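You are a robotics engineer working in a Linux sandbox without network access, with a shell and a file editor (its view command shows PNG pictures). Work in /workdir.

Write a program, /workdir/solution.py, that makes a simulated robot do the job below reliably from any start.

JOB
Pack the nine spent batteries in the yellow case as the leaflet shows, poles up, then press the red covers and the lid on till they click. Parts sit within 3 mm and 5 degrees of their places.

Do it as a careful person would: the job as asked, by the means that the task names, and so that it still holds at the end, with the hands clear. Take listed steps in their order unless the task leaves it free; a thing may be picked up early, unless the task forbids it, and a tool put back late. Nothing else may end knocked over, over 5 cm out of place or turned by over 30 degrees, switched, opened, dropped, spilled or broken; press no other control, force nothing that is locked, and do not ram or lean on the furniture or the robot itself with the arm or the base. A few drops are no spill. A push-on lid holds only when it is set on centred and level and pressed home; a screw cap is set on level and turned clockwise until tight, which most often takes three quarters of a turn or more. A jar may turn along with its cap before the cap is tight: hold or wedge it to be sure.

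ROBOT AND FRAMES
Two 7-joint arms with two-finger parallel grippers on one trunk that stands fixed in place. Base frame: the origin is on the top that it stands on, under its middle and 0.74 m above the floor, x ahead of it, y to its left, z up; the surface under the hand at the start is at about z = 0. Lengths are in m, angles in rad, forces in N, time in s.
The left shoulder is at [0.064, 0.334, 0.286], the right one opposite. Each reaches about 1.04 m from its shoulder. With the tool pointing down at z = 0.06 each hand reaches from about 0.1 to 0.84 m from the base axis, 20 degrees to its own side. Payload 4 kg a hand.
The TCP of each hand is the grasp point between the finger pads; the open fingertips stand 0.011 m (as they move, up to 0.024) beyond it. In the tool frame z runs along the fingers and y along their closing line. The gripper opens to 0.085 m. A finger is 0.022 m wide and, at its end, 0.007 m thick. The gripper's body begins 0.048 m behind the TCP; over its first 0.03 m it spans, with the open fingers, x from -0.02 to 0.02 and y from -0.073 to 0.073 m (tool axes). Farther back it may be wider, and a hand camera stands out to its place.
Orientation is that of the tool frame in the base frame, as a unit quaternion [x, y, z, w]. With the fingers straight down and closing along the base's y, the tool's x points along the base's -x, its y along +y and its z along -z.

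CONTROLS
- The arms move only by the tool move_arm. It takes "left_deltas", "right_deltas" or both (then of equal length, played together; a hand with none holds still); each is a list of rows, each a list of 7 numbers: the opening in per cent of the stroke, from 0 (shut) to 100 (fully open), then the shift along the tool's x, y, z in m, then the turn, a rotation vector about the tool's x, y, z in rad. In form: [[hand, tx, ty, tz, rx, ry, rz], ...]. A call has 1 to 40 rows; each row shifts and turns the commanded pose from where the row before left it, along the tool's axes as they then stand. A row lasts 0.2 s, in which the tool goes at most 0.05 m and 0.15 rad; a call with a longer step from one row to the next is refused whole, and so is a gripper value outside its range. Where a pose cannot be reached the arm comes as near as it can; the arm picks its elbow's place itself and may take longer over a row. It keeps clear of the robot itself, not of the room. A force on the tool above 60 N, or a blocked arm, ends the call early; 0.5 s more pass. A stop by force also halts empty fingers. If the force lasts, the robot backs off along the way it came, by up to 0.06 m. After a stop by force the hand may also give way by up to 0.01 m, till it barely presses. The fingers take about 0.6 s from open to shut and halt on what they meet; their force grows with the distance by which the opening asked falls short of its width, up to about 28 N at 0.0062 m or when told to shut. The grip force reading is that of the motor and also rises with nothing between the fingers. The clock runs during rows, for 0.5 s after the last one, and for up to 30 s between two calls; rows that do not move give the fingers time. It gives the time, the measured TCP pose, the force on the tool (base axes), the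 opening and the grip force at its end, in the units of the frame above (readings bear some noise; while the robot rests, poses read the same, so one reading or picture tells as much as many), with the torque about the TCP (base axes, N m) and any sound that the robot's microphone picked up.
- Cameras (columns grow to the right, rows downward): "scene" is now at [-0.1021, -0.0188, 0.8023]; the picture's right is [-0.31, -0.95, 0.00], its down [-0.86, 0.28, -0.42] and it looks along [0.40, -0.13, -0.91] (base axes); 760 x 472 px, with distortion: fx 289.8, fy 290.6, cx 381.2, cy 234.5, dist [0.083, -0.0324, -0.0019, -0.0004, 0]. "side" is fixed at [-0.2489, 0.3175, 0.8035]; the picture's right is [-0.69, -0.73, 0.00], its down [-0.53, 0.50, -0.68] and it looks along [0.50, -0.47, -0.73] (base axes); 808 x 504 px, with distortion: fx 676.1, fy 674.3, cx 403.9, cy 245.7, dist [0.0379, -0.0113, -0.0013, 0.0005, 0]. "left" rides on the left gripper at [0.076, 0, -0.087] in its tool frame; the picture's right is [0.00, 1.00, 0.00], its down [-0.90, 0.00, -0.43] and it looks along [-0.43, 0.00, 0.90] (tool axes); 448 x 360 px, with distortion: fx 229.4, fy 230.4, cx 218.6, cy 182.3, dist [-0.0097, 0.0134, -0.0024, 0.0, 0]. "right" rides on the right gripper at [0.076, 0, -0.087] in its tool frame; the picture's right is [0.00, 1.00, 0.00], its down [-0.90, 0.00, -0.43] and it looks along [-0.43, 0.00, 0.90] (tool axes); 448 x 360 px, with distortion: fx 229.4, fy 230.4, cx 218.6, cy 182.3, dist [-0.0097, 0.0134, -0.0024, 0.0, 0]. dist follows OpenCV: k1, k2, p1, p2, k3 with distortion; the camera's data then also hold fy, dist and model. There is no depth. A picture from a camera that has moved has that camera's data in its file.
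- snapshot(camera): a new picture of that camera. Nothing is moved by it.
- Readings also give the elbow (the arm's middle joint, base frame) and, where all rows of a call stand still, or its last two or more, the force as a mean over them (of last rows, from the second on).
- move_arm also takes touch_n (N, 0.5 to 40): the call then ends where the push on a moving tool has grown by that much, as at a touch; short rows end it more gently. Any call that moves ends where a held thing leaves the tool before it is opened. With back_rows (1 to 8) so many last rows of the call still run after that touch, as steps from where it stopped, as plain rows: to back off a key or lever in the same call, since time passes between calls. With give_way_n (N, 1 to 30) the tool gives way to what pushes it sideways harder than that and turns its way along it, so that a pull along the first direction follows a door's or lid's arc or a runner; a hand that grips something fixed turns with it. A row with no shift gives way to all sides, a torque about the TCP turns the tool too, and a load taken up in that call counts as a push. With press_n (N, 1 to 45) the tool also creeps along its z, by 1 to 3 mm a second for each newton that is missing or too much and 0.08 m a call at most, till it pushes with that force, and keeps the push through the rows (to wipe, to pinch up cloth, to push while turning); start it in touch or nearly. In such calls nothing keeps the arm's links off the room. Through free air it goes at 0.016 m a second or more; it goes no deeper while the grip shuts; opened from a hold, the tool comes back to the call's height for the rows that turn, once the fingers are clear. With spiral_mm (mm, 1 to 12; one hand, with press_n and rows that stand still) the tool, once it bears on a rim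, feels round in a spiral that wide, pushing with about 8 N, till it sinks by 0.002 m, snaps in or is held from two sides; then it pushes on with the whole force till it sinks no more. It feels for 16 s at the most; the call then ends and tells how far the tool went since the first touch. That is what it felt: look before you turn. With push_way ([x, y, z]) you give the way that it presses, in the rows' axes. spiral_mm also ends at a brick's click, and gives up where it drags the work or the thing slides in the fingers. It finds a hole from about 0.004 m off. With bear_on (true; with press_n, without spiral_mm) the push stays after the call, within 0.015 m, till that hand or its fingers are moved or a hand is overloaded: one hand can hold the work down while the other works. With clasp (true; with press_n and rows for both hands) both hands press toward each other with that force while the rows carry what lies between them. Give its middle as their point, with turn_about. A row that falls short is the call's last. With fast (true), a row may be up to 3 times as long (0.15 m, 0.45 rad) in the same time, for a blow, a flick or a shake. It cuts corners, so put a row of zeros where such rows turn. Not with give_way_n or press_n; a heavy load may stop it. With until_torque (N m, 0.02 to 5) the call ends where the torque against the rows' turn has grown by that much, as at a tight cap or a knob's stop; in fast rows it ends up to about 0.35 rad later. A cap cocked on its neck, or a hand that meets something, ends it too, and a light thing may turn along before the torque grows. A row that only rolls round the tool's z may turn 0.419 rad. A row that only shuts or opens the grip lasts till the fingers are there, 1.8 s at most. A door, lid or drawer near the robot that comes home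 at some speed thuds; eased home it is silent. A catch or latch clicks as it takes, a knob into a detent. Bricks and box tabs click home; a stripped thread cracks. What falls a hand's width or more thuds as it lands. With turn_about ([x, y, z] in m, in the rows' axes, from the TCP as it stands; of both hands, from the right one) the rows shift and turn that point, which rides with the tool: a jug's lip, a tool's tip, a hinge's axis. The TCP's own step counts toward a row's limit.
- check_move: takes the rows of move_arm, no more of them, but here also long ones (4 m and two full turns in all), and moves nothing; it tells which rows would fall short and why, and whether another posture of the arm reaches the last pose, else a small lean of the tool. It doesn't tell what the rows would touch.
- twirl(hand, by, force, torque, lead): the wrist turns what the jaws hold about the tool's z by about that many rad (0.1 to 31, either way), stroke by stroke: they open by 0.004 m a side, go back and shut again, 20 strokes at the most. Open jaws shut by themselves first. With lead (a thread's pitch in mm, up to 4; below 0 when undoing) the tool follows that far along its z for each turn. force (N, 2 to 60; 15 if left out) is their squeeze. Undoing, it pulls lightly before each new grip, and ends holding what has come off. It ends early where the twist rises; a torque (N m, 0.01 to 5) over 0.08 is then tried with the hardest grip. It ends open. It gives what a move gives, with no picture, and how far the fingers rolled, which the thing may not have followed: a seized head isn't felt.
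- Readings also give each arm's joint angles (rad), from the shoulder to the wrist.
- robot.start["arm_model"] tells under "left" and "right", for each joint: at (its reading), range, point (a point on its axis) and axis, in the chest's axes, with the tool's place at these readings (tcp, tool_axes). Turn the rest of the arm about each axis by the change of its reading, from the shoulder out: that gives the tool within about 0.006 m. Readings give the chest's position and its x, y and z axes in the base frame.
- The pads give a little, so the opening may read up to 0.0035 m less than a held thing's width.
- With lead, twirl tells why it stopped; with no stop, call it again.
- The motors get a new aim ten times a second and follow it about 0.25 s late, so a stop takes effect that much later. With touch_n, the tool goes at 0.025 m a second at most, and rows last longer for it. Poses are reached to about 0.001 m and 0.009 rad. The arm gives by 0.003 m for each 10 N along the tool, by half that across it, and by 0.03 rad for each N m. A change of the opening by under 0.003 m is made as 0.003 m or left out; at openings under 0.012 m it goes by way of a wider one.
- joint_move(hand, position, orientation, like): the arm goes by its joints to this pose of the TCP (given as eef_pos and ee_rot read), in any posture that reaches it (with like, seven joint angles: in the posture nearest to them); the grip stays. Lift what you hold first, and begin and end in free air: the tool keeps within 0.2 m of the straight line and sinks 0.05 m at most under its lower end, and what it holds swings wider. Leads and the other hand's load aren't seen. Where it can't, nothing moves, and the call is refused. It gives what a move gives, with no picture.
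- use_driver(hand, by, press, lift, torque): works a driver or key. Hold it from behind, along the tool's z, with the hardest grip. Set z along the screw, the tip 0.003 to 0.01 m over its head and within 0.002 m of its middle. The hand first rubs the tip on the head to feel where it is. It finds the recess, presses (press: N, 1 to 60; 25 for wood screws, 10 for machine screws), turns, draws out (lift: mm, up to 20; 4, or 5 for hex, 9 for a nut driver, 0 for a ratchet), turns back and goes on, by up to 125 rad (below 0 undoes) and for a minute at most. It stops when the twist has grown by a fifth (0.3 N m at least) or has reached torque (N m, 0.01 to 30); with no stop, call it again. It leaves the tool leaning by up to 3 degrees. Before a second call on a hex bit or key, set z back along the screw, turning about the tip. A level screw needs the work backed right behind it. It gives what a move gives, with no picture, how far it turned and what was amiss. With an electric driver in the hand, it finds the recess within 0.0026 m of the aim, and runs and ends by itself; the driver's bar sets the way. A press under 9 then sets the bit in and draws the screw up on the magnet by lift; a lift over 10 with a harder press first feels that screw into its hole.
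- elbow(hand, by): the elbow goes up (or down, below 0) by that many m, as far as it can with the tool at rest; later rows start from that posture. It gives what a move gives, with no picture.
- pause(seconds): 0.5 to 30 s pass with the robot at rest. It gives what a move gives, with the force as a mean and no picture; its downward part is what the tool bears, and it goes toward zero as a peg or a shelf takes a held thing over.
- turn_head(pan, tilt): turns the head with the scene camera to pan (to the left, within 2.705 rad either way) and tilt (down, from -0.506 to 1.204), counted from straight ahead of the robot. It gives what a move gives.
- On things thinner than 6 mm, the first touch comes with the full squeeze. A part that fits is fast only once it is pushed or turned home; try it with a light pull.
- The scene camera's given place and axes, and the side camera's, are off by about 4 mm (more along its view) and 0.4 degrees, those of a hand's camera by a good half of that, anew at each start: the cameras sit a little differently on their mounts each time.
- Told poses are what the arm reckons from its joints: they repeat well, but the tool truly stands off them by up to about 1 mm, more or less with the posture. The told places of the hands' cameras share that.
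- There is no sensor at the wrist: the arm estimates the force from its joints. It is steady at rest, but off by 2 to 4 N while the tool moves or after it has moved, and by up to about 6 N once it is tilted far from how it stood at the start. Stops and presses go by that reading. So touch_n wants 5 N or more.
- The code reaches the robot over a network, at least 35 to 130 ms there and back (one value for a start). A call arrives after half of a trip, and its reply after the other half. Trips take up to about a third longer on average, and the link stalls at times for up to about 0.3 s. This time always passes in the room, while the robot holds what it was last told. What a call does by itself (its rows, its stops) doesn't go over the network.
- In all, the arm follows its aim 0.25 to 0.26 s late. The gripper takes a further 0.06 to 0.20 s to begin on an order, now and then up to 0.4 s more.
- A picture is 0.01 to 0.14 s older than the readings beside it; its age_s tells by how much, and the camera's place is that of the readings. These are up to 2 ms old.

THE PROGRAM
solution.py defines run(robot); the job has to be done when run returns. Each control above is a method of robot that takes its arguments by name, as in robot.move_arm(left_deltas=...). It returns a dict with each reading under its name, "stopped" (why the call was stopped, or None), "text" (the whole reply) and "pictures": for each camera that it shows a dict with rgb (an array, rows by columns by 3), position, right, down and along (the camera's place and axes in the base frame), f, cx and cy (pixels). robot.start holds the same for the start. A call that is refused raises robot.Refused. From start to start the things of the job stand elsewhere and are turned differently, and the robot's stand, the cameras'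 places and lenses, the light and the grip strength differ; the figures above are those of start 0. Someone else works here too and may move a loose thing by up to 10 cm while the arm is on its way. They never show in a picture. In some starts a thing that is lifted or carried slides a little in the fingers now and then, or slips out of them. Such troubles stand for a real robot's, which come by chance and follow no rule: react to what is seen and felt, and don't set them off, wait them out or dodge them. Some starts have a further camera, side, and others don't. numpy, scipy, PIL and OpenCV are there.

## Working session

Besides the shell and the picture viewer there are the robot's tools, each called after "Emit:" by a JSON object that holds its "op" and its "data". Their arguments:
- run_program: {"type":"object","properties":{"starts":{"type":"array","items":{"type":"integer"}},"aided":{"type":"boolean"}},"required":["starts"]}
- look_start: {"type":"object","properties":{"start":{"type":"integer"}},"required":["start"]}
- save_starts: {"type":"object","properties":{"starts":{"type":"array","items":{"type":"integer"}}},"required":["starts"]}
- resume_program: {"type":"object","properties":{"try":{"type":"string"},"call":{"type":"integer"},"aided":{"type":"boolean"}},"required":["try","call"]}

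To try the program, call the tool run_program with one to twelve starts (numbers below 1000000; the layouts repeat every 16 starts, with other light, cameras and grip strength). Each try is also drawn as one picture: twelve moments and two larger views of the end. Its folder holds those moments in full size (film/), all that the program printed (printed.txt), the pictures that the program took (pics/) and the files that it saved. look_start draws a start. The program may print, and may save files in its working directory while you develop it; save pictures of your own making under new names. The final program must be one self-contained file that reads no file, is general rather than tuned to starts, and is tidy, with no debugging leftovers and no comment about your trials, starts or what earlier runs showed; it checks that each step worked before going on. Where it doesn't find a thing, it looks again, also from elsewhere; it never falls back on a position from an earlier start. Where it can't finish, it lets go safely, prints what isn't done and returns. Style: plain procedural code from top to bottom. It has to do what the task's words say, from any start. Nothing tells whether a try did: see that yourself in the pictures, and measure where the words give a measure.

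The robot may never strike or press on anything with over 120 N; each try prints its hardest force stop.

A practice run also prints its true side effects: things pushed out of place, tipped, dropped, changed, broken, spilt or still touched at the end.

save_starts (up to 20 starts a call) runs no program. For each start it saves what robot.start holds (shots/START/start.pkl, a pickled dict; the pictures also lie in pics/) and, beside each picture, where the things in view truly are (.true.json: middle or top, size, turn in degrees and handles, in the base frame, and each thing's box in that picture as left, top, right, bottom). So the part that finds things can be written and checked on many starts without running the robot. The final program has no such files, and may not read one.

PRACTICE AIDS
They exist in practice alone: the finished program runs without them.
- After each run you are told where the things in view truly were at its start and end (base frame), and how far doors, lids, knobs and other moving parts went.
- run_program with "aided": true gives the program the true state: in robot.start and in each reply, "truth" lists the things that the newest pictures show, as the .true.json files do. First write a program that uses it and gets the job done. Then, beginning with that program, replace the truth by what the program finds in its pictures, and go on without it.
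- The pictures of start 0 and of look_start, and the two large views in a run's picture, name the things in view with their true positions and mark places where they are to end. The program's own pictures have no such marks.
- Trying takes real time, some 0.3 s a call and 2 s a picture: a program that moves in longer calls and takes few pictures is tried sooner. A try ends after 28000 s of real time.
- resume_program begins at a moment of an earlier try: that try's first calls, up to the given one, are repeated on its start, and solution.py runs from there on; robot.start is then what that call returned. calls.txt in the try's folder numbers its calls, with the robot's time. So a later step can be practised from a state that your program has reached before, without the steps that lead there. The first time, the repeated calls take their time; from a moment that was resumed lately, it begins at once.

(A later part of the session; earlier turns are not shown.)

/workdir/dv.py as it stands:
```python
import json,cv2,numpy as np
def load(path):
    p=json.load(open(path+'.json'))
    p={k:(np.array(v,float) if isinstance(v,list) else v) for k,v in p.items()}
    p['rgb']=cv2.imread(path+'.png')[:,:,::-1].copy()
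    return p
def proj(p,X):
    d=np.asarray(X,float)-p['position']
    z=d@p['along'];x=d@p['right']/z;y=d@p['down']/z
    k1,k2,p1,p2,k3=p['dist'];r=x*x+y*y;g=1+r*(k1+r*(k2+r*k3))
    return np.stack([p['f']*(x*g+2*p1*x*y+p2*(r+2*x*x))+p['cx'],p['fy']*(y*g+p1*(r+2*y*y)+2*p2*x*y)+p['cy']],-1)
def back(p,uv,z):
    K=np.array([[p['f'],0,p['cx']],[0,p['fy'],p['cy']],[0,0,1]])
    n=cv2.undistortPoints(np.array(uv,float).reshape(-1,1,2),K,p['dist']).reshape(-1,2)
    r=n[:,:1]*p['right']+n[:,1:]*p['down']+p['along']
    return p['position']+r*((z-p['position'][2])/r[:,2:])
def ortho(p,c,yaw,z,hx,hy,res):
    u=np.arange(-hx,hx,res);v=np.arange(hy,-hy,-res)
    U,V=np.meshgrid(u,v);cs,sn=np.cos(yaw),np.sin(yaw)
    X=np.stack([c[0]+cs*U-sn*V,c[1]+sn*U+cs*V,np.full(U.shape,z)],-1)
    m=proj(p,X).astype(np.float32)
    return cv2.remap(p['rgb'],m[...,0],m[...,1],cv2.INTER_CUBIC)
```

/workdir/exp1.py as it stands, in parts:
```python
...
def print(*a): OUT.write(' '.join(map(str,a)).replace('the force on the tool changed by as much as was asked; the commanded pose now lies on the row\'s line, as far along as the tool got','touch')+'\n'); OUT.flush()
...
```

```bash
cd /workdir; for s in 1 2 3 5 9 14; do echo "== $s"; cat runs/011_start$s/out.txt | grep -v -E 'move_arm.*touch *$|left to go -?0.00[0-3]|left to go -?[0-9.]*e-|^(left|right|time_s|chest)' | sed 's/array//g; s/[()]//g; s/\. /  /g; s/\.,/,/g; s/  */ /g' | tr '\n' '|' | sed 's/| at mouth/ M/g; s/| end/ E/g; s/|[0-9]* [0-9.]* move_arm[^|]*heard.: /heard /g' | tr '|' '\n' | cut -c1-200; done
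```

```text
== 1
large cell right lean 0.0 w 0.0328 0.0328 yaw0 -25.0 [[-0, -0, 23.], 0, [-0, 1, 23.], 0, [-0, 1, 23.], 0] yaw -39.0 M [-1 0 24.] 0 [-0 -0 29.] E [ 1 -0 1.] 0
large cell right lean 0.0 w 0.0328 0.0328 yaw0 87.0 [[-1, 0, 24.], 0, [-1, 0, 23.], 0, [-1, 1, 23.], 0] yaw 13.0 M [-1 1 23.] 0 [-0 -0 29.] E [ 1 -0 1.] 0
large cell right lean 12.0 w 0.0331 0.0331 yaw0 -169.0 [[ 3, -0, 24.], 0, [ 3, -0, 25.], 0, [ 3, -0, 25.], 0] yaw 117.0 M [ 3 -0 25.] 0 [-0 -0 29.] E [-0 -0 1.] 0
medium cell right lean 0.0 w 0.0255 0.0255 yaw0 166.0 [[-0, -1, 27.], 0, [-0, -0, 27.], 0, [ 0, -1, 27.], 1] yaw 167.0 M [ 1 -1 27.] 0 [ 1 1 30.] E [ 0 -0 0.] 0
medium cell right lean 36.0 w 0.0255 0.0255 yaw0 -115.0 [[12, -0, 28.], 0, [12, 0, 28.], 0, [11, -0, 28.], 0] yaw -144.0 M [11 -0 27.] 0 [-1 -0 28.] E [-1 -0 0.] 0
block right lean 12.0 w 0.0261 0.0261 yaw0 -118.0 [[-4, -1, 31.], 0, [-4, -0, 32.], 0, [-3, -0, 31.], 0] yaw 91.0 M [-3 -0 31.] 0 [ 0 1 28.] E [0 1 0.] 0
block right lean 12.0 w 0.0261 0.0261 yaw0 -6.0 [[ 4, 0, 31.], 0, [ 4, -0, 31.], 0, [ 4, -1, 31.], 0] yaw 91.0 M [ 4 -0 31.] 0 [-1 -0 28.] E [-1 -0 0.] 0
block right lean 0.0 w 0.0261 0.0261 yaw0 -3.0 [[ 0, 0, 28.], 0, [ 1, 1, 28.], 0, [ 1, -1, 29.], 0] yaw 91.0 M [ 1 -0 28.] 1 [ 1 -0 29.] E [ 1 -0 0.] 0
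block right lean 0.0 w 0.0264 0.0264 yaw0 -101.0 [[-0, -0, 29.], 0, [-1, -1, 30.], 0, [-1, -1, 29.], 0] yaw -90.0 M [-0 -0 29.] 0 [-0 1 28.] E [-0 -0 0.] 0
cover right lean 12.0 w 0.022 0.022 yaw0 128.0 [[ 1, -0, 22.], 0, [ 2, -0, 21.], 0, [ 1, 1, 22.], 0] yaw 91.0 M [ 1 1 22.] 1 [-1 1 14.]
 left to go 0.004081232288688938
228 266.1 move_arm r [0.2666, -0.4005, 0.076] F [0.9, 2.4, 1.2] w 0.022 38.0 stopped in row 2 right hand: it sank and bears again, or is held from two sides; the commanded pose is now the measured one
 left to go [ 0.0003 -0.0013 0.0007]heard 'snap'} E [ 0 -0 -1.] 0
cover right lean 0.0 w 0.022 0.022 yaw0 35.0 [[-0, 0, 20.], 0, [-0, 0, 21.], 0, [-0, 1, 20.], 0] yaw 91.0 M [-0 0 20.] 0 [ 0 -0 14.]heard 'snap'} E [ 0 -0 -1.] 0
cover right lean 12.0 w 0.0313 0.0313 yaw0 166.0 [[ 1, -1, 21.], 0, [ 1, -1, 21.], 0, [ 1, -1, 21.], 0] yaw 91.0 M [ 0 -0 20.] 0 [-0 -0 14.]heard 'snap'} E [-0 -0 -1.] 0
cover right lean 0.0 w 0.022 0.022 yaw0 -64.0 [[-1, -0, 19.], 1, [-1, -0, 20.], 1, [-0, 0, 20.], 0] yaw -89.0 M [-1 -0 19.] 0 [ 1 1 14.]heard 'snap'} E [-0 -0 -1.] 0
lid right lean 0.0 w 0.0159 0.0159 yaw0 -90.0 [[ 0, 1, 50.], 0, [ 0, 0, 51.], 0, [ 0, 0, 50.], 0] yaw -89.0 M [ 0 1 50.] 0 [-1 0 19.]heard 'snap'} E [0 0 0.] 0
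== 2
large cell left lean 0.0 w 0.0328 0.0328 yaw0 -23.0 [[ 0, -1, 24.], 0, [-0, -0, 25.], 0, [-1, -0, 24.], 0] yaw 4.0 M [ 0 0 24.] 0 [-1 -0 28.] E [0 1 1.] 0
large cell left lean 0.0 w 0.0331 0.0331 yaw0 115.0 [[-0, 0, 23.], 0, [-0, -0, 23.], 0, [ 1, -0, 24.], 0] yaw 112.0 M [-0 0 24.] 1 [-0 0 28.] E [1 0 1.] 0
large cell right lean 0.0 w 0.0328 0.0328 yaw0 -166.0 [[-0, -0, 23.], 0, [ 1, -0, 24.], 0, [ 0, -0, 23.], 0] yaw 116.0 M [-0 -0 24.] 0 [-2 -1 29.] E [ 0 -1 1.] 0
medium cell right lean 0.0 w 0.0256 0.0256 yaw0 -40.0 [[-1, 0, 28.], 0, [-1, 0, 28.], 0, [-0, 0, 28.], 0] yaw -118.0 M [ 0 0 27.] 0 [ 1 -1 29.] E [1 0 0.] 0
medium cell right lean 0.0 w 0.0256 0.0256 yaw0 14.0 [[-0, 0, 28.], 0, [ 0, -0, 28.], 0, [ 1, 1, 27.], 1] yaw -63.0 M [-0 1 28.] 0 [-0 1 29.] E [-0 0 0.] 0
block right lean 0.0 w 0.0259 0.0259 yaw0 -82.0 [[ 0, 0, 29.], 0, [ 1, -0, 29.], 0, [ 1, 0, 29.], 0] yaw -93.0 M [-0 -0 29.] 0 [-0 1 29.] E [-0 0 0.] 0
block left lean 12.0 w 0.0259 0.0259 yaw0 -170.0 [[ 4, 0, 30.], 0, [ 5, 0, 30.], 0, [ 5, 0, 30.], 0] yaw -93.0 M [ 4 -0 30.] 0 [-1 0 28.] E [-1 0 0.] 0
block right lean 36.0 w 0.0259 0.0259 yaw0 148.0 [[-12, 0, 30.], 0, [-12, 0, 30.], 0, [-12, -0, 30.], 0] yaw 88.0 M [-11 -0 30.] 0 [-1 -1 28.] E [0 0 0.] 0
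block left lean 12.0 w 0.0259 0.0259 yaw0 -174.0 [[-3, -1, 31.], 0, [-4, 0, 31.], 0, [-3, -0, 30.], 0] yaw -93.0 M [-3 -0 31.] 0 [ 0 0 28.] E [-1 0 0.] 0
cover right lean 0.0 w 0.031 0.031 yaw0 -75.0 [[-1, -0, 19.], 0, [-0, 0, 19.], 0, [-1, 0, 20.], 0] yaw -93.0 M [-0 0 19.] 1 [-0 0 14.]
 left to go 0.004341284871610451
239 317.9 move_arm r [0.2729, -0.0634, 0.0741] F [-6.8, -0.4, 9.1] w 0.031 24.0 {'the right tool went since the first touch': [0.0022, -0.0006, 0.0]}
 left to go [0.0021 0.001 0.0014]heard 'snap'} E [ 1 0 -1.] 0
cover left lean 0.0 w 0.022 0.022 yaw0 -145.0 [[ 0, -0, 20.], 0, [ 0, 0, 21.], 0, [-0, 0, 21.], 0] yaw -93.0 M [-0 0 21.] 0 [-1 1 13.]heard 'snap'} E [-1 1 -1.] 0
cover right lean 0.0 w 0.022 0.022 yaw0 122.0 [[-0, 0, 20.], 0, [ 0, -0, 20.], 0, [-0, 1, 20.], 0] yaw 87.0 M [-0 1 20.] 0 [-1 0 13.]heard 'snap'} E [ 0 0 -1.] 0
cover left lean 24.0 w 0.022 0.022 yaw0 42.0 [[ 3, 0, 23.], 0, [ 2, 0, 23.], 0, [ 3, 0, 23.], 0] yaw 87.0 M [ 3 0 23.] 0 [-1 0 14.]
 left to go 0.004441716241509047
319 438.1 move_arm l [0.2638, -0.2228, 0.0766] F [-8.2, -5.5, 9.0] w 0.022 23.8 {'the left tool went since the first touch': [0.0017, 0.0028, -0.0035]}
 left to go [0.0013 0.0026 0.0005]heard 'snap'} E [ 0 1 -1.] 0
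lid left lean 0.0 w 0.0158 0.0158 yaw0 -91.0 [[ 1, 0, 49.], 0, [ 1, -1, 50.], 0, [ 1, -0, 50.], 0] yaw -93.0 M [ 1 0 50.] 0 [ 0 1 20.]heard 'snap'} E [0 0 0.] 0
== 3
large cell right lean 0.0 w 0.0331 0.0331 yaw0 -12.0 [[-2, 0, 23.], 0, [-1, 0, 23.], 0, [-1, 1, 23.], 0] yaw -56.0 M [-2 -0 24.] 0 [ 0 0 29.] E [0 1 1.] 0
large cell right lean 0.0 w 0.0328 0.0328 yaw0 153.0 [[-0, 0, 23.], 0, [ 0, -0, 24.], 0, [-0, -0, 24.], 0] yaw 108.0 M [-1 -1 24.] 0 [-1 -1 29.] E [0 0 1.] 0
large cell right lean 0.0 w 0.0328 0.0328 yaw0 124.0 [[-0, -0, 23.], 0, [-1, -0, 24.], 0, [-1, 0, 24.], 0] yaw 79.0 M [-1 -0 24.] 0 [-1 -0 29.] E [ 0 -0 1.] 0
medium cell left lean 0.0 w 0.0255 0.0255 yaw0 116.0 [[-0, 0, 28.], 0, [-0, -0, 28.], 0, [-0, -0, 28.], 0] yaw 116.0 M [-1 -0 28.] 0 [ 0 1 28.] E [0 1 0.] 0
medium cell left lean 0.0 w 0.0255 0.0255 yaw0 122.0 [[-1, -0, 28.], 0, [ 0, 0, 28.], 0, [-0, -0, 28.], 0] yaw 62.0 M [-0 0 28.] 0 [ 0 0 29.] E [0 0 0.] 0
block right lean 0.0 w 0.0261 0.0261 yaw0 -107.0 [[-0, -0, 28.], 0, [ 0, -0, 28.], 0, [ 0, 1, 28.], 0] yaw -91.0 M [ 0 -0 29.] 0 [ 0 1 28.] E [ 0 -0 0.] 0
block right lean 0.0 w 0.0261 0.0261 yaw0 74.0 [[ 0, 0, 28.], 0, [ 1, -0, 30.], 0, [ 1, 1, 30.], 0] yaw 90.0 M [ 1 -0 30.] 1 [ 0 1 27.] E [0 1 0.] 0
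183 226.9 move_arm l [0.2333, -0.3783, 0.1493] F [1.2, -0.6, -0.9] w 0.0 19.7 stopped in row 5 left hand: the held thing left the tool; the commanded pose is now the measured one 
block left lean 12.0 w 0.0171 0.0 yaw0 77.0 [[ 4, -0, 31.], 0, [ 16, -1, 125.], 0, [ 77, 1, 104.], 0] yaw 90.0
LOST {'name': 'block battery', 'centre': [0.204, -0.076, 0.032], 'size': [0.026, 0.017, 0.048], 'yaw': 90.0, 'tilt': 0, 'foot_top_z': [0.008, 0.056]}
block left lean 12.0 w 0.0168 0.0168 yaw0 -91.0 [[-3, 1, 30.], 0, [-4, 0, 30.], 0, [-4, -0, 30.], 0] yaw -90.0 M [-4 0 30.] 0 [ 0 1 29.] E [0 0 0.] 0
cover left lean 0.0 w 0.022 0.022 yaw0 169.0 [[-0, 0, 19.], 0, [-0, 0, 19.], 0, [-0, 0, 20.], 0] yaw -90.0 M [ 0 0 20.] 0 [ 0 -0 13.]heard 'snap'} E [ 0 -0 -1.] 0
cover right lean 36.0 w 0.0307 0.0307 yaw0 -75.0 [[ 7, -0, 21.], 0, [ 7, -0, 22.], 0, [ 7, 0, 21.], 0] yaw -90.0 M [ 7 -0 21.] 0 [-1 0 14.]
 left to go 0.005136764719152462
258 340.3 move_arm r [0.211, -0.0747, 0.0754] F [-2.5, -11.6, 11.0] w 0.0307 23.6 {'the right tool went since the first touch': [0.0008, 0.0024, -0.0037]}heard 'snap'}
 left to go [-0.0007 0.001 -0.0004] E [ 0 0 -1.] 0
cover right lean 12.0 w 0.022 0.022 yaw0 77.0 [[ 1, -0, 22.], 0, [ 1, -1, 23.], 0, [ 1, -0, 22.], 0] yaw 89.0 M [ 1 -0 22.] 0 [ 0 0 13.]
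 left to go 0.004581232288688938
283 376.1 move_arm r [0.2064, -0.185, 0.077] F [-1.4, 0.9, 1.5] w 0.022 23.9 stopped in row 2 right hand: it sank and bears again, or is held from two sides; the commanded pose is now the measured one
 left to go [0.0022 0.0011 0.0018]heard 'snap'} E [ 0 1 -1.] 0
lid right lean 0.0 w 0.0159 0.0159 yaw0 -87.0 [[ 1, -1, 49.], 0, [ 0, -0, 50.], 0, [ 0, -0, 49.], 0] yaw -90.0 M [ 0 -0 49.] 0 [ 0 0 20.]heard 'snap'} E [0 0 0.] 0
== 5
large cell left lean 0.0 w 0.0332 0.0332 yaw0 138.0 [[-0, 0, 23.], 0, [-0, -0, 24.], 0, [-0, 0, 23.], 0] yaw -175.0 M [-1 0 23.] 0 [-1 1 29.] E [ 0 -1 1.] 0
large cell right lean 0.0 w 0.0328 0.0328 yaw0 141.0 [[-1, -0, 23.], 0, [-2, -0, 23.], 0, [-2, -1, 23.], 1] yaw 98.0 M [-1 -1 24.] 0 [ 0 0 29.] E [0 0 1.] 0
large cell right lean 0.0 w 0.0328 0.0328 yaw0 -112.0 [[-0, 1, 23.], 0, [-0, -1, 23.], 0, [-1, 0, 24.], 0] yaw -96.0 M [-1 0 24.] 1 [-0 0 29.] E [1 0 1.] 0
medium cell right lean 0.0 w 0.0256 0.0256 yaw0 -66.0 [[ 1, -1, 28.], 1, [-0, -1, 27.], 1, [-0, -1, 28.], 1] yaw -139.0 M [ 0 -0 28.] 1 [ 0 -2 28.] E [0 0 0.] 0
medium cell right lean 0.0 w 0.0256 0.0256 yaw0 -67.0 [[-1, -1, 28.], 0, [-1, -1, 28.], 0, [-1, 0, 29.], 0] yaw -141.0 M [-1 -0 28.] 0 [-0 0 28.] E [-0 0 0.] 0
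block left lean 12.0 w 0.0172 0.0168 yaw0 27.0 [[ 3, 0, 31.], 0, [ 4, 0, 31.], 0, [ 4, -0, 31.], 1] yaw 92.0 M [ 4 -1 32.] 1 [-1 0 28.] E [1 0 0.] 0
block left lean 12.0 w 0.026 0.026 yaw0 -25.0 [[-3, -0, 31.], 0, [-3, -0, 31.], 0, [-3, 0, 31.], 0] yaw -88.0 M [-3 -0 31.] 0 [-0 -1 28.] E [1 0 0.] 0
REFUSED joint_move it found no way there; nothing moved
REFUSED joint_move it found no way there; nothing moved
block left lean 36.0 w 0.0168 0.0168 yaw0 47.0 [[12, -1, 30.], 1, [12, -1, 30.], 1, [11, -0, 30.], 1] yaw 92.0 M [12 -0 30.] 1 [-1 0 28.] E [0 0 0.] 0
block left lean 0.0 w 0.026 0.026 yaw0 -16.0 [[ 0, -0, 29.], 0, [ 1, 0, 29.], 0, [ 1, 0, 29.], 0] yaw -88.0 M [ 1 0 28.] 0 [ 1 0 28.] E [0 0 0.] 0
cover left lean 0.0 w 0.0224 0.022 yaw0 -96.0 [[-0, -0, 20.], 0, [ 0, 1, 20.], 0, [-0, 0, 20.], 1] yaw -88.0 M [-1 0 20.] 1 [-0 0 13.]heard 'snap'} E [-0 0 -1.] 0
cover right lean 0.0 w 0.022 0.022 yaw0 -157.0 [[ 0, 0, 20.], 0, [-0, -0, 20.], 0, [-0, -0, 20.], 0] yaw -88.0 M [ 0 1 20.] 0 [-0 -1 14.]heard 'snap'} E [-0 0 -1.] 0
cover left lean 0.0 w 0.0224 0.022 yaw0 23.0 [[ 1, -0, 20.], 0, [ 1, -0, 21.], 0, [ 0, -0, 20.], 0] yaw 91.0 M [-0 0 20.] 0 [ 0 0 13.]heard 'snap'} E [ 0 -1 -1.] 0
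cover right lean 12.0 w 0.0308 0.0308 yaw0 -61.0 [[-1, -0, 21.], 0, [-2, -1, 21.], 0, [-4, 1, 21.], 1] yaw 92.0 M [-3 1 21.] 1 [-1 0 14.]heard 'snap'} E [ 1 0 -1.] 0
332 407.5 move_arm r [0.3855, -0.1081, 0.1749] F [-1.1, 2.4, -0.1] w 0.0 29.7 stopped in row 4 right hand: the held thing left the tool; the commanded pose is now the measured one 
lid right lean 0.0 w 0.016 0.0 yaw0 -89.0 [[-0, -0, 50.], 0, [ -2, 7, 132.], 0, [-15, 151, 144.], 0] yaw -90.0
LOST {'name': 'battery case lid', 'centre': [0.393, -0.109, 0.043], 'size': [0.241, 0.121, 0.085], 'yaw': -90.0, 'tilt': 0, 'foot_top_z': [0.0, 0.085]}
== 9
large cell left lean 0.0 w 0.0327 0.0327 yaw0 118.0 [[-0, -0, 24.], 0, [ 0, -0, 24.], 0, [ 0, -0, 24.], 0] yaw 105.0 M [ 0 -0 24.] 0 [-0 1 29.] E [-0 1 1.] 0
large cell left lean 0.0 w 0.0333 0.0333 yaw0 62.0 [[ 1, -1, 24.], 0, [ 1, 0, 24.], 0, [ 1, 1, 24.], 0] yaw 138.0 M [ 1 0 24.] 0 [ 1 1 29.] E [-0 1 1.] 0
large cell left lean 0.0 w 0.0327 0.0327 yaw0 80.0 [[ 0, 0, 23.], 0, [ 1, -0, 24.], 0, [ 0, -0, 25.], 0] yaw 141.0 M [ 1 -0 24.] 0 [-0 1 28.] E [-0 -0 1.] 0
medium cell left lean 0.0 w 0.0257 0.0257 yaw0 -153.0 [[-0, -0, 27.], 0, [-0, 0, 27.], 0, [ 0, 0, 27.], 0] yaw -151.0 M [ 0 -1 28.] 0 [ 0 1 28.] E [0 1 0.] 0
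medium cell left lean 0.0 w 0.0257 0.0257 yaw0 150.0 [[-1, -0, 28.], 0, [-0, 0, 28.], 0, [-1, 0, 28.], 0] yaw 90.0 M [-0 1 28.] 0 [-1 1 28.] E [-1 1 0.] 0
block right lean 0.0 w 0.0261 0.0261 yaw0 5.0 [[-1, 0, 28.], 0, [-0, -0, 29.], 0, [-1, -0, 29.], 0] yaw 91.0 M [-0 0 28.] 0 [-1 1 29.] E [0 1 0.] 0
block right lean 12.0 w 0.0261 0.0261 yaw0 -164.0 [[ 3, -1, 31.], 0, [ 2, 0, 31.], 0, [ 2, -0, 31.], 0] yaw 91.0 M [ 2 -0 31.] 0 [ 0 -0 28.] E [0 1 0.] 0
block right lean 12.0 w 0.0261 0.0261 yaw0 -49.0 [[ 3, 0, 30.], 0, [ 2, 0, 31.], 0, [ 3, -0, 30.], 0] yaw -89.0 M [ 2 -0 31.] 1 [ 1 -1 29.]
 left to go 0.02269690585188011
183 215.5 move_arm r [0.2711, -0.1321, 0.062] F [-0.2, -1.9, 3.2] w 0.0261 35.8 stopped in row 2 right hand: it sank and bears again, or is held from two sides; the commanded pose is now the measured 
 left to go [ 0.0009 0.0003 -0.0005] E [-0 1 0.] 0
block right lean 0.0 w 0.0261 0.0261 yaw0 46.0 [[-1, 0, 30.], 0, [ 0, 0, 29.], 0, [-0, 0, 29.], 0] yaw 91.0 M [ 0 1 30.] 1 [ 1 -0 27.]
 left to go 0.02326527373608251
207 240.5 move_arm r [0.2682, -0.1878, 0.0617] F [-0.2, -1.7, 0.5] w 0.0261 35.6 stopped in row 2 right hand: it sank and bears again, or is held from two sides; the commanded pose is now the measured
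 left to go [-0.0003 0.0008 0.001 ] E [-0 1 0.] 0
cover right lean 0.0 w 0.0221 0.0221 yaw0 -33.0 [[-1, 0, 20.], 0, [-1, 0, 20.], 0, [-1, -0, 20.], 0] yaw 91.0 M [-0 -0 20.] 0 [ 0 -0 13.]heard 'snap'} E [ 0 1 -1.] 0
cover left lean 24.0 w 0.0307 0.0307 yaw0 -58.0 [[ 5, -0, 22.], 0, [ 5, 0, 21.], 0, [ 4, -0, 23.], 0] yaw -89.0 M [ 5 0 22.] 1 [ 0 -1 13.]
 left to go 0.004486648824258407
258 305.3 move_arm l [0.2722, -0.0744, 0.0764] F [-2.2, -0.9, -0.1] w 0.0307 35.2 stopped in row 2 left hand: it sank and bears again, or is held from two sides; the commanded pose is now the measured
 left to go [-0.0008 0.001 0.0011]heard 'snap'} E [ 0 1 -1.] 0
cover left lean 36.0 w 0.0221 0.0221 yaw0 91.0 [[ 7, -0, 21.], 0, [ 7, 0, 23.], 0, [ 6, -0, 22.], 0] yaw 91.0 M [ 7 0 22.] 0 [ 1 1 14.] E [-0 1 1.] 0
cover right lean 0.0 w 0.0307 0.0307 yaw0 22.0 [[-1, -0, 19.], 0, [-1, 0, 20.], 0, [-0, 0, 19.], 0] yaw 91.0 M [-1 1 19.] 0 [-0 -0 14.]heard 'snap'} E [-0 1 -1.] 0
lid right lean 0.0 w 0.0158 0.0158 yaw0 -90.0 [[-1, -0, 50.], 0, [ 0, -0, 51.], 0, [-0, -0, 50.], 0] yaw -89.0 M [ 0 -0 51.] 0 [-1 0 19.]heard 'snap'} E [0 0 0.] 0
== 14
large cell left lean 0.0 w 0.0328 0.0328 yaw0 -32.0 [[ 0, 1, 23.], 0, [-0, 1, 24.], 0, [-1, 0, 24.], 0] yaw -51.0 M [-1 0 24.] 0 [-1 1 28.] E [-1 -0 1.] 0
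MOVED at near [0.237 0.054 0.0305] {'name': 'large round battery', 'centre': [0.165, 0.045, 0.031], 'size': [0.033, 0.033, 0.061], 'yaw': -56.0, 'tilt': 0, 'foot_top_z': [0.0, 0.061]}
large cell left lean 0.0 w 0.0331 0.0331 yaw0 -56.0 [[ 0, 0, 23.], 0, [-0, 1, 24.], 0, [-1, 0, 24.], 0] yaw -77.0 M [-0 1 23.] 0 [-0 -0 29.] E [-0 -0 1.] 0
large cell left lean 0.0 w 0.0328 0.0328 yaw0 80.0 [[-1, 1, 23.], 0, [-1, 0, 24.], 0, [-1, 1, 23.], 0] yaw 15.0 M [-1 -0 24.] 0 [ 1 -1 29.] E [1 0 1.] 0
medium cell left lean 0.0 w 0.0256 0.0256 yaw0 -30.0 [[-1, 0, 27.], 0, [-0, 1, 27.], 0, [-1, -0, 27.], 0] yaw -80.0 M [-1 0 27.] 0 [ 0 0 29.] E [0 0 0.] 0
medium cell left lean 0.0 w 0.0256 0.0256 yaw0 154.0 [[ 1, 0, 28.], 0, [-0, 0, 28.], 0, [ 0, -0, 28.], 0] yaw 179.0 M [-0 -0 28.] 0 [-0 0 28.] E [-0 0 0.] 0
block right lean 0.0 w 0.0259 0.0259 yaw0 -124.0 [[-0, -0, 28.], 0, [ 0, 1, 28.], 0, [ 1, 0, 28.], 1] yaw -94.0 M [-0 0 28.] 0 [-0 0 29.]
 left to go 0.021565273736082503
145 183.6 move_arm r [0.1823, -0.0437, 0.0599] F [-0.1, 0.6, -0.1] w 0.0259 34.5 stopped in row 2 right hand: it sank and bears again, or is held from two sides; the commanded pose is now the measured

 left to go [-0.0018 0.0007 -0.0008] E [-1 0 0.] 0
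block left lean 0.0 w 0.0259 0.0259 yaw0 53.0 [[-0, 0, 28.], 0, [ 0, 0, 29.], 0, [-1, 1, 28.], 0] yaw 85.0 M [-1 1 29.] 0 [-1 1 28.] E [-1 0 0.] 0
block left lean 12.0 w 0.0173 0.0173 yaw0 -81.0 [[-4, 0, 31.], 0, [-3, 0, 31.], 0, [-3, -0, 31.], 0] yaw -95.0 M [-4 -0 31.] 0 [-1 -0 29.] E [ 0 -0 0.] 0
block right lean 36.0 w 0.0167 0.0167 yaw0 24.0 [[11, 0, 30.], 0, [11, -0, 29.], 0, [12, -0, 30.], 0] yaw 85.0 M [12 0 29.] 0 [ 0 -0 29.]
 left to go 0.022211337550079716
220 278.8 move_arm r [0.1726, -0.2046, 0.0625] F [-0.1, 0.3, -0.2] w 0.0167 35.0 stopped in row 2 right hand: it sank and bears again, or is held from two sides; the commanded pose is now the measured
 left to go [ 0.002 -0.0006 -0.0005] E [ 1 -0 0.] 0
cover right lean 0.0 w 0.022 0.022 yaw0 148.0 [[ 0, 0, 20.], 0, [ 1, -0, 20.], 0, [ 0, -0, 20.], 0] yaw -95.0 M [ 1 0 20.] 0 [ 1 -1 13.]
 left to go 0.005144781897192988
244 311.2 move_arm r [0.1826, -0.0438, 0.0747] F [1.4, 0.2, -0.6] w 0.022 34.6 stopped in row 2 right hand: it sank and bears again, or is held from two sides; the commanded pose is now the measured o
 left to go [-0.0016 0.0004 0.0011]heard 'snap'} E [-1 0 -1.] 0
cover left lean 12.0 w 0.0311 0.0311 yaw0 150.0 [[ 1, -0, 21.], 0, [ 1, -0, 21.], 0, [ 2, 0, 22.], 0] yaw 85.0 M [ 1 -0 21.] 0 [-1 -1 14.]
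 left to go 0.004564700241945954
272 364.6 move_arm l [0.1817, -0.0992, 0.0755] F [-1.7, -8.6, 4.9] w 0.0308 34.5 {'the left tool went since the first touch': [-0.0011, 0.0015, -0.0033]}
 left to go [-0.0007 0.0008 0.001 ]heard 'snap'} E [-1 0 -1.] 0
cover right lean 12.0 w 0.022 0.022 yaw0 -141.0 [[ 0, -0, 22.], 0, [ 0, -1, 22.], 0, [ 0, -1, 22.], 0] yaw -95.0 M [ 1 0 22.] 0 [ 0 -0 13.]heard 'snap'} E [ 0 -0 -1.] 0
cover left lean 0.0 w 0.022 0.022 yaw0 178.0 [[-0, 1, 19.], 0, [ 0, 0, 20.], 0, [-1, -0, 20.], 0] yaw -95.0 M [-0 -0 19.] 1 [-1 -0 14.]heard 'snap'} E [ 1 -1 -1.] 0
lid left lean 0.0 w 0.016 0.016 yaw0 -93.0 [[-0, 0, 49.], 0, [-0, 0, 49.], 0, [-1, 0, 49.], 0] yaw -95.0 M [-0 -0 50.] 0 [ 0 -1 20.]
 left to go 0.013646018414734729
352 480.2 move_arm l [0.2098, -0.1314, 0.1092] F [-1.6, -0.9, 3.8] w 0.016 35.2 {'the left tool went since the first touch': [-0.0017, 0.0003, -0.0005]}
 left to go [-0.0007 -0.0003 0.0009]heard 'snap'} E [-1 0 0.] 0
```

```bash
cd /workdir; df -h . | tail -1; cat > crop.py <<'E'
import pickle,sys,cv2,numpy as np
T=[]
for run,idx in (('011_start1',[4,5,7,9,29,31,33,34]),('011_start2',[5,7,9,29,31,45,47,49]),('011_start1',[45,46,47,49,50,51,52,78]),('011_start14',[55,57,59,63,65,67,71,73])):
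    LOG,st=pickle.load(open(f'runs/{run}/log.pkl','rb'))
    for i in idx:
        im=LOG[i][2]['rgb'][140:290,165:275,::-1]; im=cv2.resize(im,None,fx=2.2,fy=2.2,interpolation=cv2.INTER_CUBIC)
        im=(255*(im/255.)**.75).astype(np.uint8)
        cv2.putText(im,f'{i} {LOG[i][1]}',(3,14),0,.5,(0,255,255),1);T.append(im)
cv2.imwrite('v/a.png',np.vstack([np.hstack(T[i:i+8]) for i in range(0,len(T),8)]))
E
python3 crop.py
```

```text
/dev/vda        252G  2.2G   79G   3% /
```

View /workdir/v/a.png

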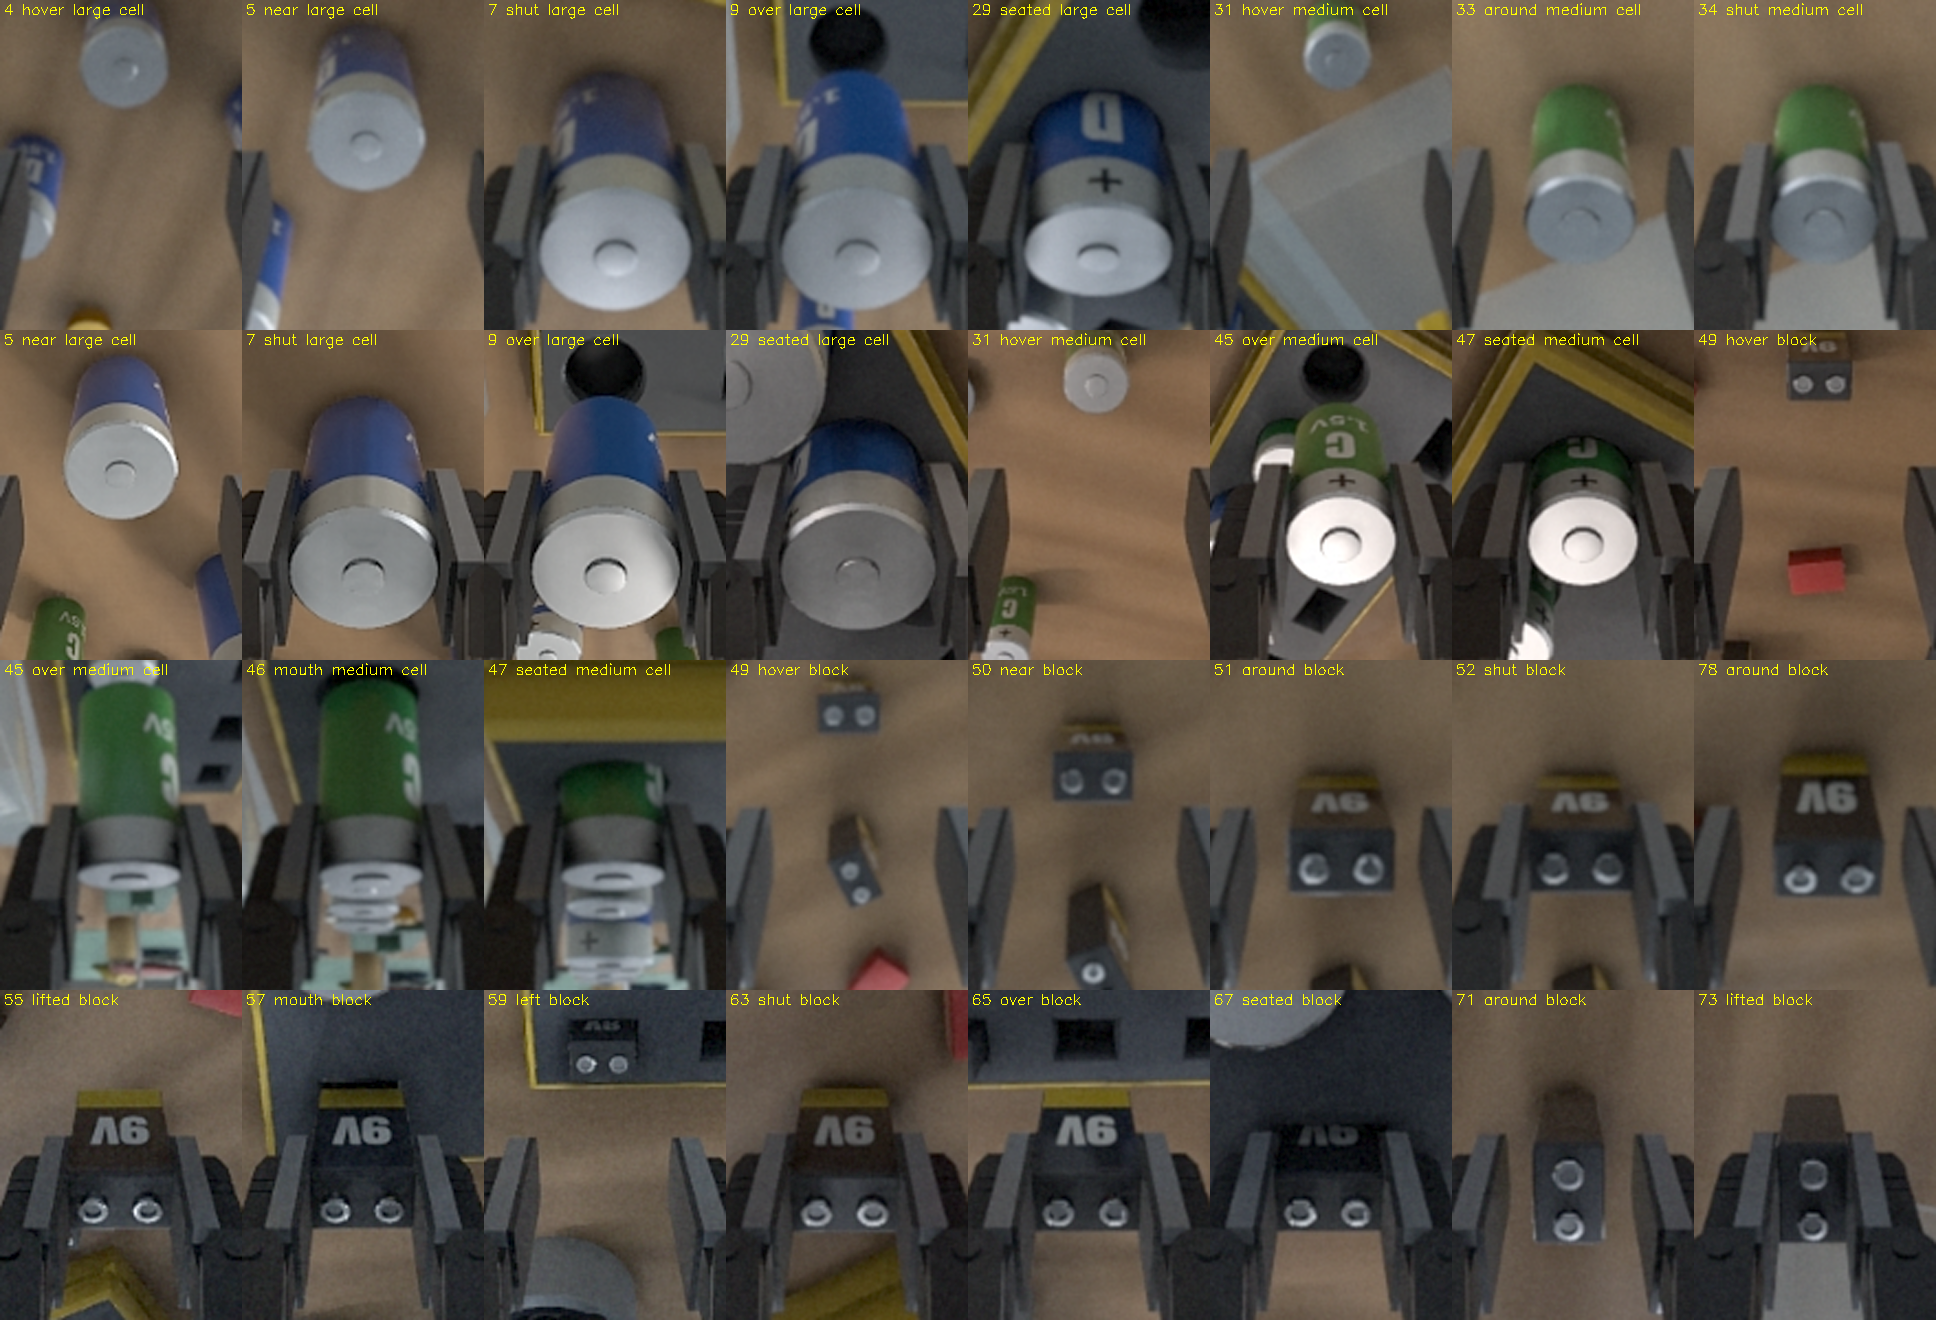

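```bash
cd /workdir; cat > col.py <<'E'
import pickle,json,glob,numpy as np,cv2
from dv import *
np.set_printoptions(precision=2,suppress=True,linewidth=200)
from collections import defaultdict
def fix(p): return {k:(np.array(v,float) if isinstance(v,list) else v) for k,v in p.items()}
D=defaultdict(list)
def feed(s,cam,p,T):
    im=p['rgb'].astype(np.float32)+6; r=np.log(im[...,0]/im[...,1]);b=np.log(im[...,2]/im[...,1]);L=im.mean(2)
    w=(r>.1)&(r<.6)&(b<-.2)&(b>-.75)
    if w.mean()<.05: return
    W=np.array([np.median(r[w]),np.median(b[w]),np.median(L[w])]); D['wood',s,cam].append(W)
    for t in T:
        c=np.array(t['centre']);top=t['foot_top_z'][1]
        d=p['position']-c; d[2]=0; d/=np.linalg.norm(d); R=np.radians(t['yaw']); ex=np.array([np.cos(R),np.sin(R),0]);ey=np.array([-np.sin(R),np.cos(R),0])
        pts={}
        if t['foot_top_z'][0]>.002: continue
        n=t['name']
        if n=='pole cover': pts['red']=[*c[:2],top]
        if 'large' in n: pts['blue']=c+d*.016-[0,0,.01]; pts['silver']=[*c[:2],top]
        if 'medium' in n: pts['green']=c+d*.013-[0,0,.008]; pts['silver']=[*c[:2],top]
        if n=='battery case': pts['foam']=np.r_[c[:2],top]-ey*.007
        if n=='battery case lid': pts['handle']=[*c[:2],top-.005]; pts['lid']=np.r_[c[:2],.065]-ey*.03
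        if n=='block battery': pts['blocktop']=np.r_[c[:2],.045]
        for k,X in pts.items():
            if (np.array(X)-p['position'])@p['along']<.03: continue
            u,v=np.round(proj(p,X)).astype(int)
            if 0<=u<r.shape[1] and 0<=v<(r.shape[0] if cam in('scene','side') else 195): D[k,cam in('scene','side')].append([r[v,u],b[v,u],r[v,u]-W[0],b[v,u]-W[1],L[v,u]/W[2]])
for s in range(16):
    for cam in('scene','left','right'):
        feed(s,cam,load(f'shots/{s}/pics/000_{cam}'),json.load(open(f'shots/{s}/pics/000_{cam}.true.json'))['things'])
for f in glob.glob('runs/011*/log.pkl'):
    for cam,tag,p,st,T in pickle.load(open(f,'rb'))[0]: feed(f[5:16],cam,fix(p),T)
for k,v in D.items():
    v=np.array(v)
    if k[0]!='wood': print(k,len(v),*[np.percentile(v[:,i],[5,25,50,75,95]) for i in range(5)])
for cam in('scene','left','right'): print(cam,*[np.median(v,0) for k,v in D.items() if k[0]=='wood' and k[2]==cam])
for k,v in D.items():
    if k[0]=='wood' and len(v)>10: print(k,np.percentile(v,[5,95],axis=0).T.ravel())
E
python3 col.py
```

```text
('foam', True) 42 [-0.14 -0.09 -0.06  0.    0.05] [-0.03  0.02  0.06  0.1   0.14] [-0.35 -0.33 -0.3  -0.28 -0.23] [0.31 0.35 0.37 0.4  0.46] [0.44 0.53 0.55 0.61 0.7 ]
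('blue', True) 120 [-0.55 -0.36 -0.24 -0.09  0.07] [0.11 0.32 0.51 0.61 0.66] [-0.78 -0.61 -0.47 -0.35 -0.23] [0.47 0.67 0.82 0.89 0.97] [0.59 0.7  0.77 0.89 1.24]
('silver', True) 200 [-0.1  -0.07 -0.05 -0.01  0.02] [-0.03  0.    0.03  0.07  0.1 ] [-0.38 -0.3  -0.29 -0.27 -0.25] [0.3  0.33 0.35 0.36 0.43] [0.99 1.22 1.36 1.44 1.57]
('green', True) 80 [-0.66 -0.46 -0.31 -0.13  0.19] [-0.85 -0.73 -0.53 -0.4   0.02] [-0.87 -0.72 -0.56 -0.39 -0.09] [-0.53 -0.4  -0.23 -0.07  0.34] [0.47 0.52 0.63 0.79 1.93]
('blocktop', True) 158 [-0.11 -0.04  0.    0.09  0.17] [-0.22 -0.08  0.    0.05  0.09] [-0.35 -0.28 -0.25 -0.2  -0.06] [0.1  0.28 0.33 0.36 0.39] [0.31 0.41 0.5  0.87 1.98]
('red', True) 161 [-0.03  0.85  1.05  1.13  1.33] [-0.2  -0.12 -0.07  0.    0.04] [-0.27  0.65  0.81  0.87  0.97] [0.15 0.21 0.26 0.31 0.35] [0.56 0.67 0.74 0.82 2.1 ]
('handle', True) 42 [0.05 0.14 0.16 0.22 0.3 ] [-1.59 -1.12 -1.01 -0.84 -0.23] [-0.2  -0.09 -0.06 -0.05 -0.02] [-1.16 -0.81 -0.74 -0.51  0.05] [1.04 1.14 1.2  1.28 1.63]
('lid', True) 42 [-0.03  0.    0.02  0.08  0.15] [-0.19 -0.09 -0.04 -0.02  0.03] [-0.25 -0.23 -0.21 -0.19 -0.19] [0.23 0.23 0.25 0.29 0.31] [0.98 1.08 1.13 1.21 1.32]
('blue', False) 126 [-0.35 -0.21 -0.07  0.02  0.12] [0.01 0.19 0.35 0.49 0.6 ] [-0.59 -0.46 -0.29 -0.22 -0.12] [0.33 0.48 0.64 0.77 0.91] [0.45 0.58 0.68 0.91 1.43]
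('silver', False) 107 [-0.11 -0.08 -0.06 -0.03  0.  ] [0.   0.04 0.06 0.08 0.09] [-0.39 -0.28 -0.27 -0.26 -0.25] [0.31 0.33 0.34 0.35 0.44] [1.06 1.38 1.76 1.99 2.76]
('green', False) 123 [-0.64 -0.5  -0.29 -0.11  0.1 ] [-0.89 -0.75 -0.67 -0.53 -0.18] [-0.92 -0.7  -0.52 -0.36 -0.12] [-0.58 -0.46 -0.39 -0.22  0.12] [0.38 0.44 0.54 0.66 1.03]
('red', False) 382 [0.74 0.94 1.02 1.08 1.27] [-0.12 -0.07 -0.02  0.02  0.06] [0.52 0.72 0.8  0.85 0.95] [0.22 0.24 0.27 0.29 0.32] [0.78 0.87 0.93 1.01 1.24]
('handle', False) 67 [0.12 0.14 0.17 0.21 0.27] [-1.31 -1.14 -1.07 -0.97 -0.91] [-0.1  -0.05 -0.04 -0.04 -0.03] [-0.95 -0.83 -0.77 -0.71 -0.56] [1.11 1.21 1.36 1.49 1.67]
('lid', False) 95 [-0.04 -0.02  0.01  0.06  0.11] [-0.13 -0.09 -0.04 -0.01  0.02] [-0.24 -0.22 -0.21 -0.2  -0.18] [0.21 0.23 0.24 0.26 0.29] [1.15 1.27 1.39 1.48 1.81]
('foam', False) 251 [-0.14 -0.09 -0.06 -0.02  0.14] [-0.89  0.04  0.09  0.12  0.16] [-0.35 -0.31 -0.29 -0.27 -0.07] [-0.61  0.34  0.37  0.4   0.45] [0.37 0.43 0.57 0.71 1.53]
('blocktop', False) 181 [-0.14 -0.1  -0.06 -0.03  0.03] [0.   0.03 0.07 0.1  0.14] [-0.35 -0.31 -0.28 -0.27 -0.24] [0.31 0.33 0.35 0.37 0.41] [0.42 0.49 0.55 0.68 1.25]
scene [ 0.23 -0.33 80.  ] [ 0.24 -0.33 59.  ] [ 0.24 -0.31 56.  ] [ 0.35 -0.42 97.  ] [ 0.2 -0.3 66. ] [ 0.28 -0.34 69.67] [ 0.27 -0.35 63.  ] [ 0.21 -0.29 60.  ] [ 0.31 -0.34 65.67] [ 0.2  -0.26 67.  ] [ 0.19 -0.27 67.  ] [ 0.32 -0.39 66.33] [ 0.28 -0.32 83.  ] [ 0.26 -0.27 66.33] [ 0.21 -0.24 68.  ] [ 0.21 -0.28 82.33] [ 0.35 -0.42 94.33] [ 0.24 -0.33 60.5 ] [ 0.21 -0.24 68.17] [ 0.29 -0.35 66.67] [ 0.23 -0.31 55.83] [ 0.2  -0.26 66.33]
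left [ 0.24 -0.33 61.67] [ 0.24 -0.37 56.33] [ 0.26 -0.34 79.  ] [ 0.33 -0.4  78.33] [ 0.22 -0.34 51.67] [ 0.25 -0.29 82.  ] [ 0.23 -0.31 52.33] [ 0.21 -0.27 68.  ] [ 0.26 -0.32 64.67] [ 0.21 -0.28 57.67] [ 0.22 -0.29 85.  ] [ 0.26 -0.34 55.33] [ 0.31 -0.35 59.33] [ 0.24 -0.28 70.67] [ 0.2  -0.24 56.  ] [ 0.24 -0.31 77.67] [ 0.32 -0.39 94.67] [ 0.2  -0.24 69.33] [ 0.25 -0.28 94.33] [ 0.26 -0.34 83.33] [ 0.21 -0.27 78.33]
right [ 0.22 -0.31 70.33] [ 0.19 -0.27 64.33] [ 0.3  -0.34 65.33] [ 0.3  -0.36 79.67] [ 0.2  -0.29 59.  ] [ 0.17 -0.25 73.  ] [ 0.26 -0.36 60.  ] [ 0.23 -0.3  65.67] [ 0.32 -0.34 61.  ] [ 0.21 -0.26 66.  ] [ 0.19 -0.28 74.  ] [ 0.28 -0.36 65.  ] [ 0.27 -0.3  57.  ] [ 0.21 -0.26 72.33] [ 0.16 -0.23 67.67] [ 0.25 -0.31 63.  ] [ 0.32 -0.4  94.33] [ 0.19 -0.26 80.67] [ 0.16 -0.22 71.  ] [ 0.17 -0.26 80.  ] [ 0.3  -0.34 71.33] [ 0.22 -0.27 76.67]
('wood', '011_start3/', 'right') [  0.24   0.33  -0.42  -0.31  61.18 110.97]
('wood', '011_start3/', 'left') [  0.27   0.33  -0.41  -0.33  69.93 117.87]
('wood', '011_start1/', 'right') [ 0.18  0.2  -0.28 -0.24 65.38 93.28]
('wood', '011_start14', 'left') [ 0.19  0.2  -0.25 -0.23 58.22 84.48]
('wood', '011_start14', 'right') [ 0.16  0.17 -0.23 -0.22 61.75 83.42]
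('wood', '011_start5/', 'left') [  0.24   0.26  -0.3   -0.27  75.2  104.3 ]
('wood', '011_start5/', 'right') [ 0.16  0.18 -0.27 -0.25 57.77 98.4 ]
('wood', '011_start2/', 'left') [ 0.24  0.27 -0.35 -0.31 70.73 94.3 ]
('wood', '011_start2/', 'right') [ 0.29  0.3  -0.35 -0.32 61.7  92.1 ]
('wood', '011_start9/', 'left') [ 0.2   0.22 -0.29 -0.25 61.77 90.27]
('wood', '011_start9/', 'right') [ 0.21  0.23 -0.28 -0.25 61.33 91.33]
```

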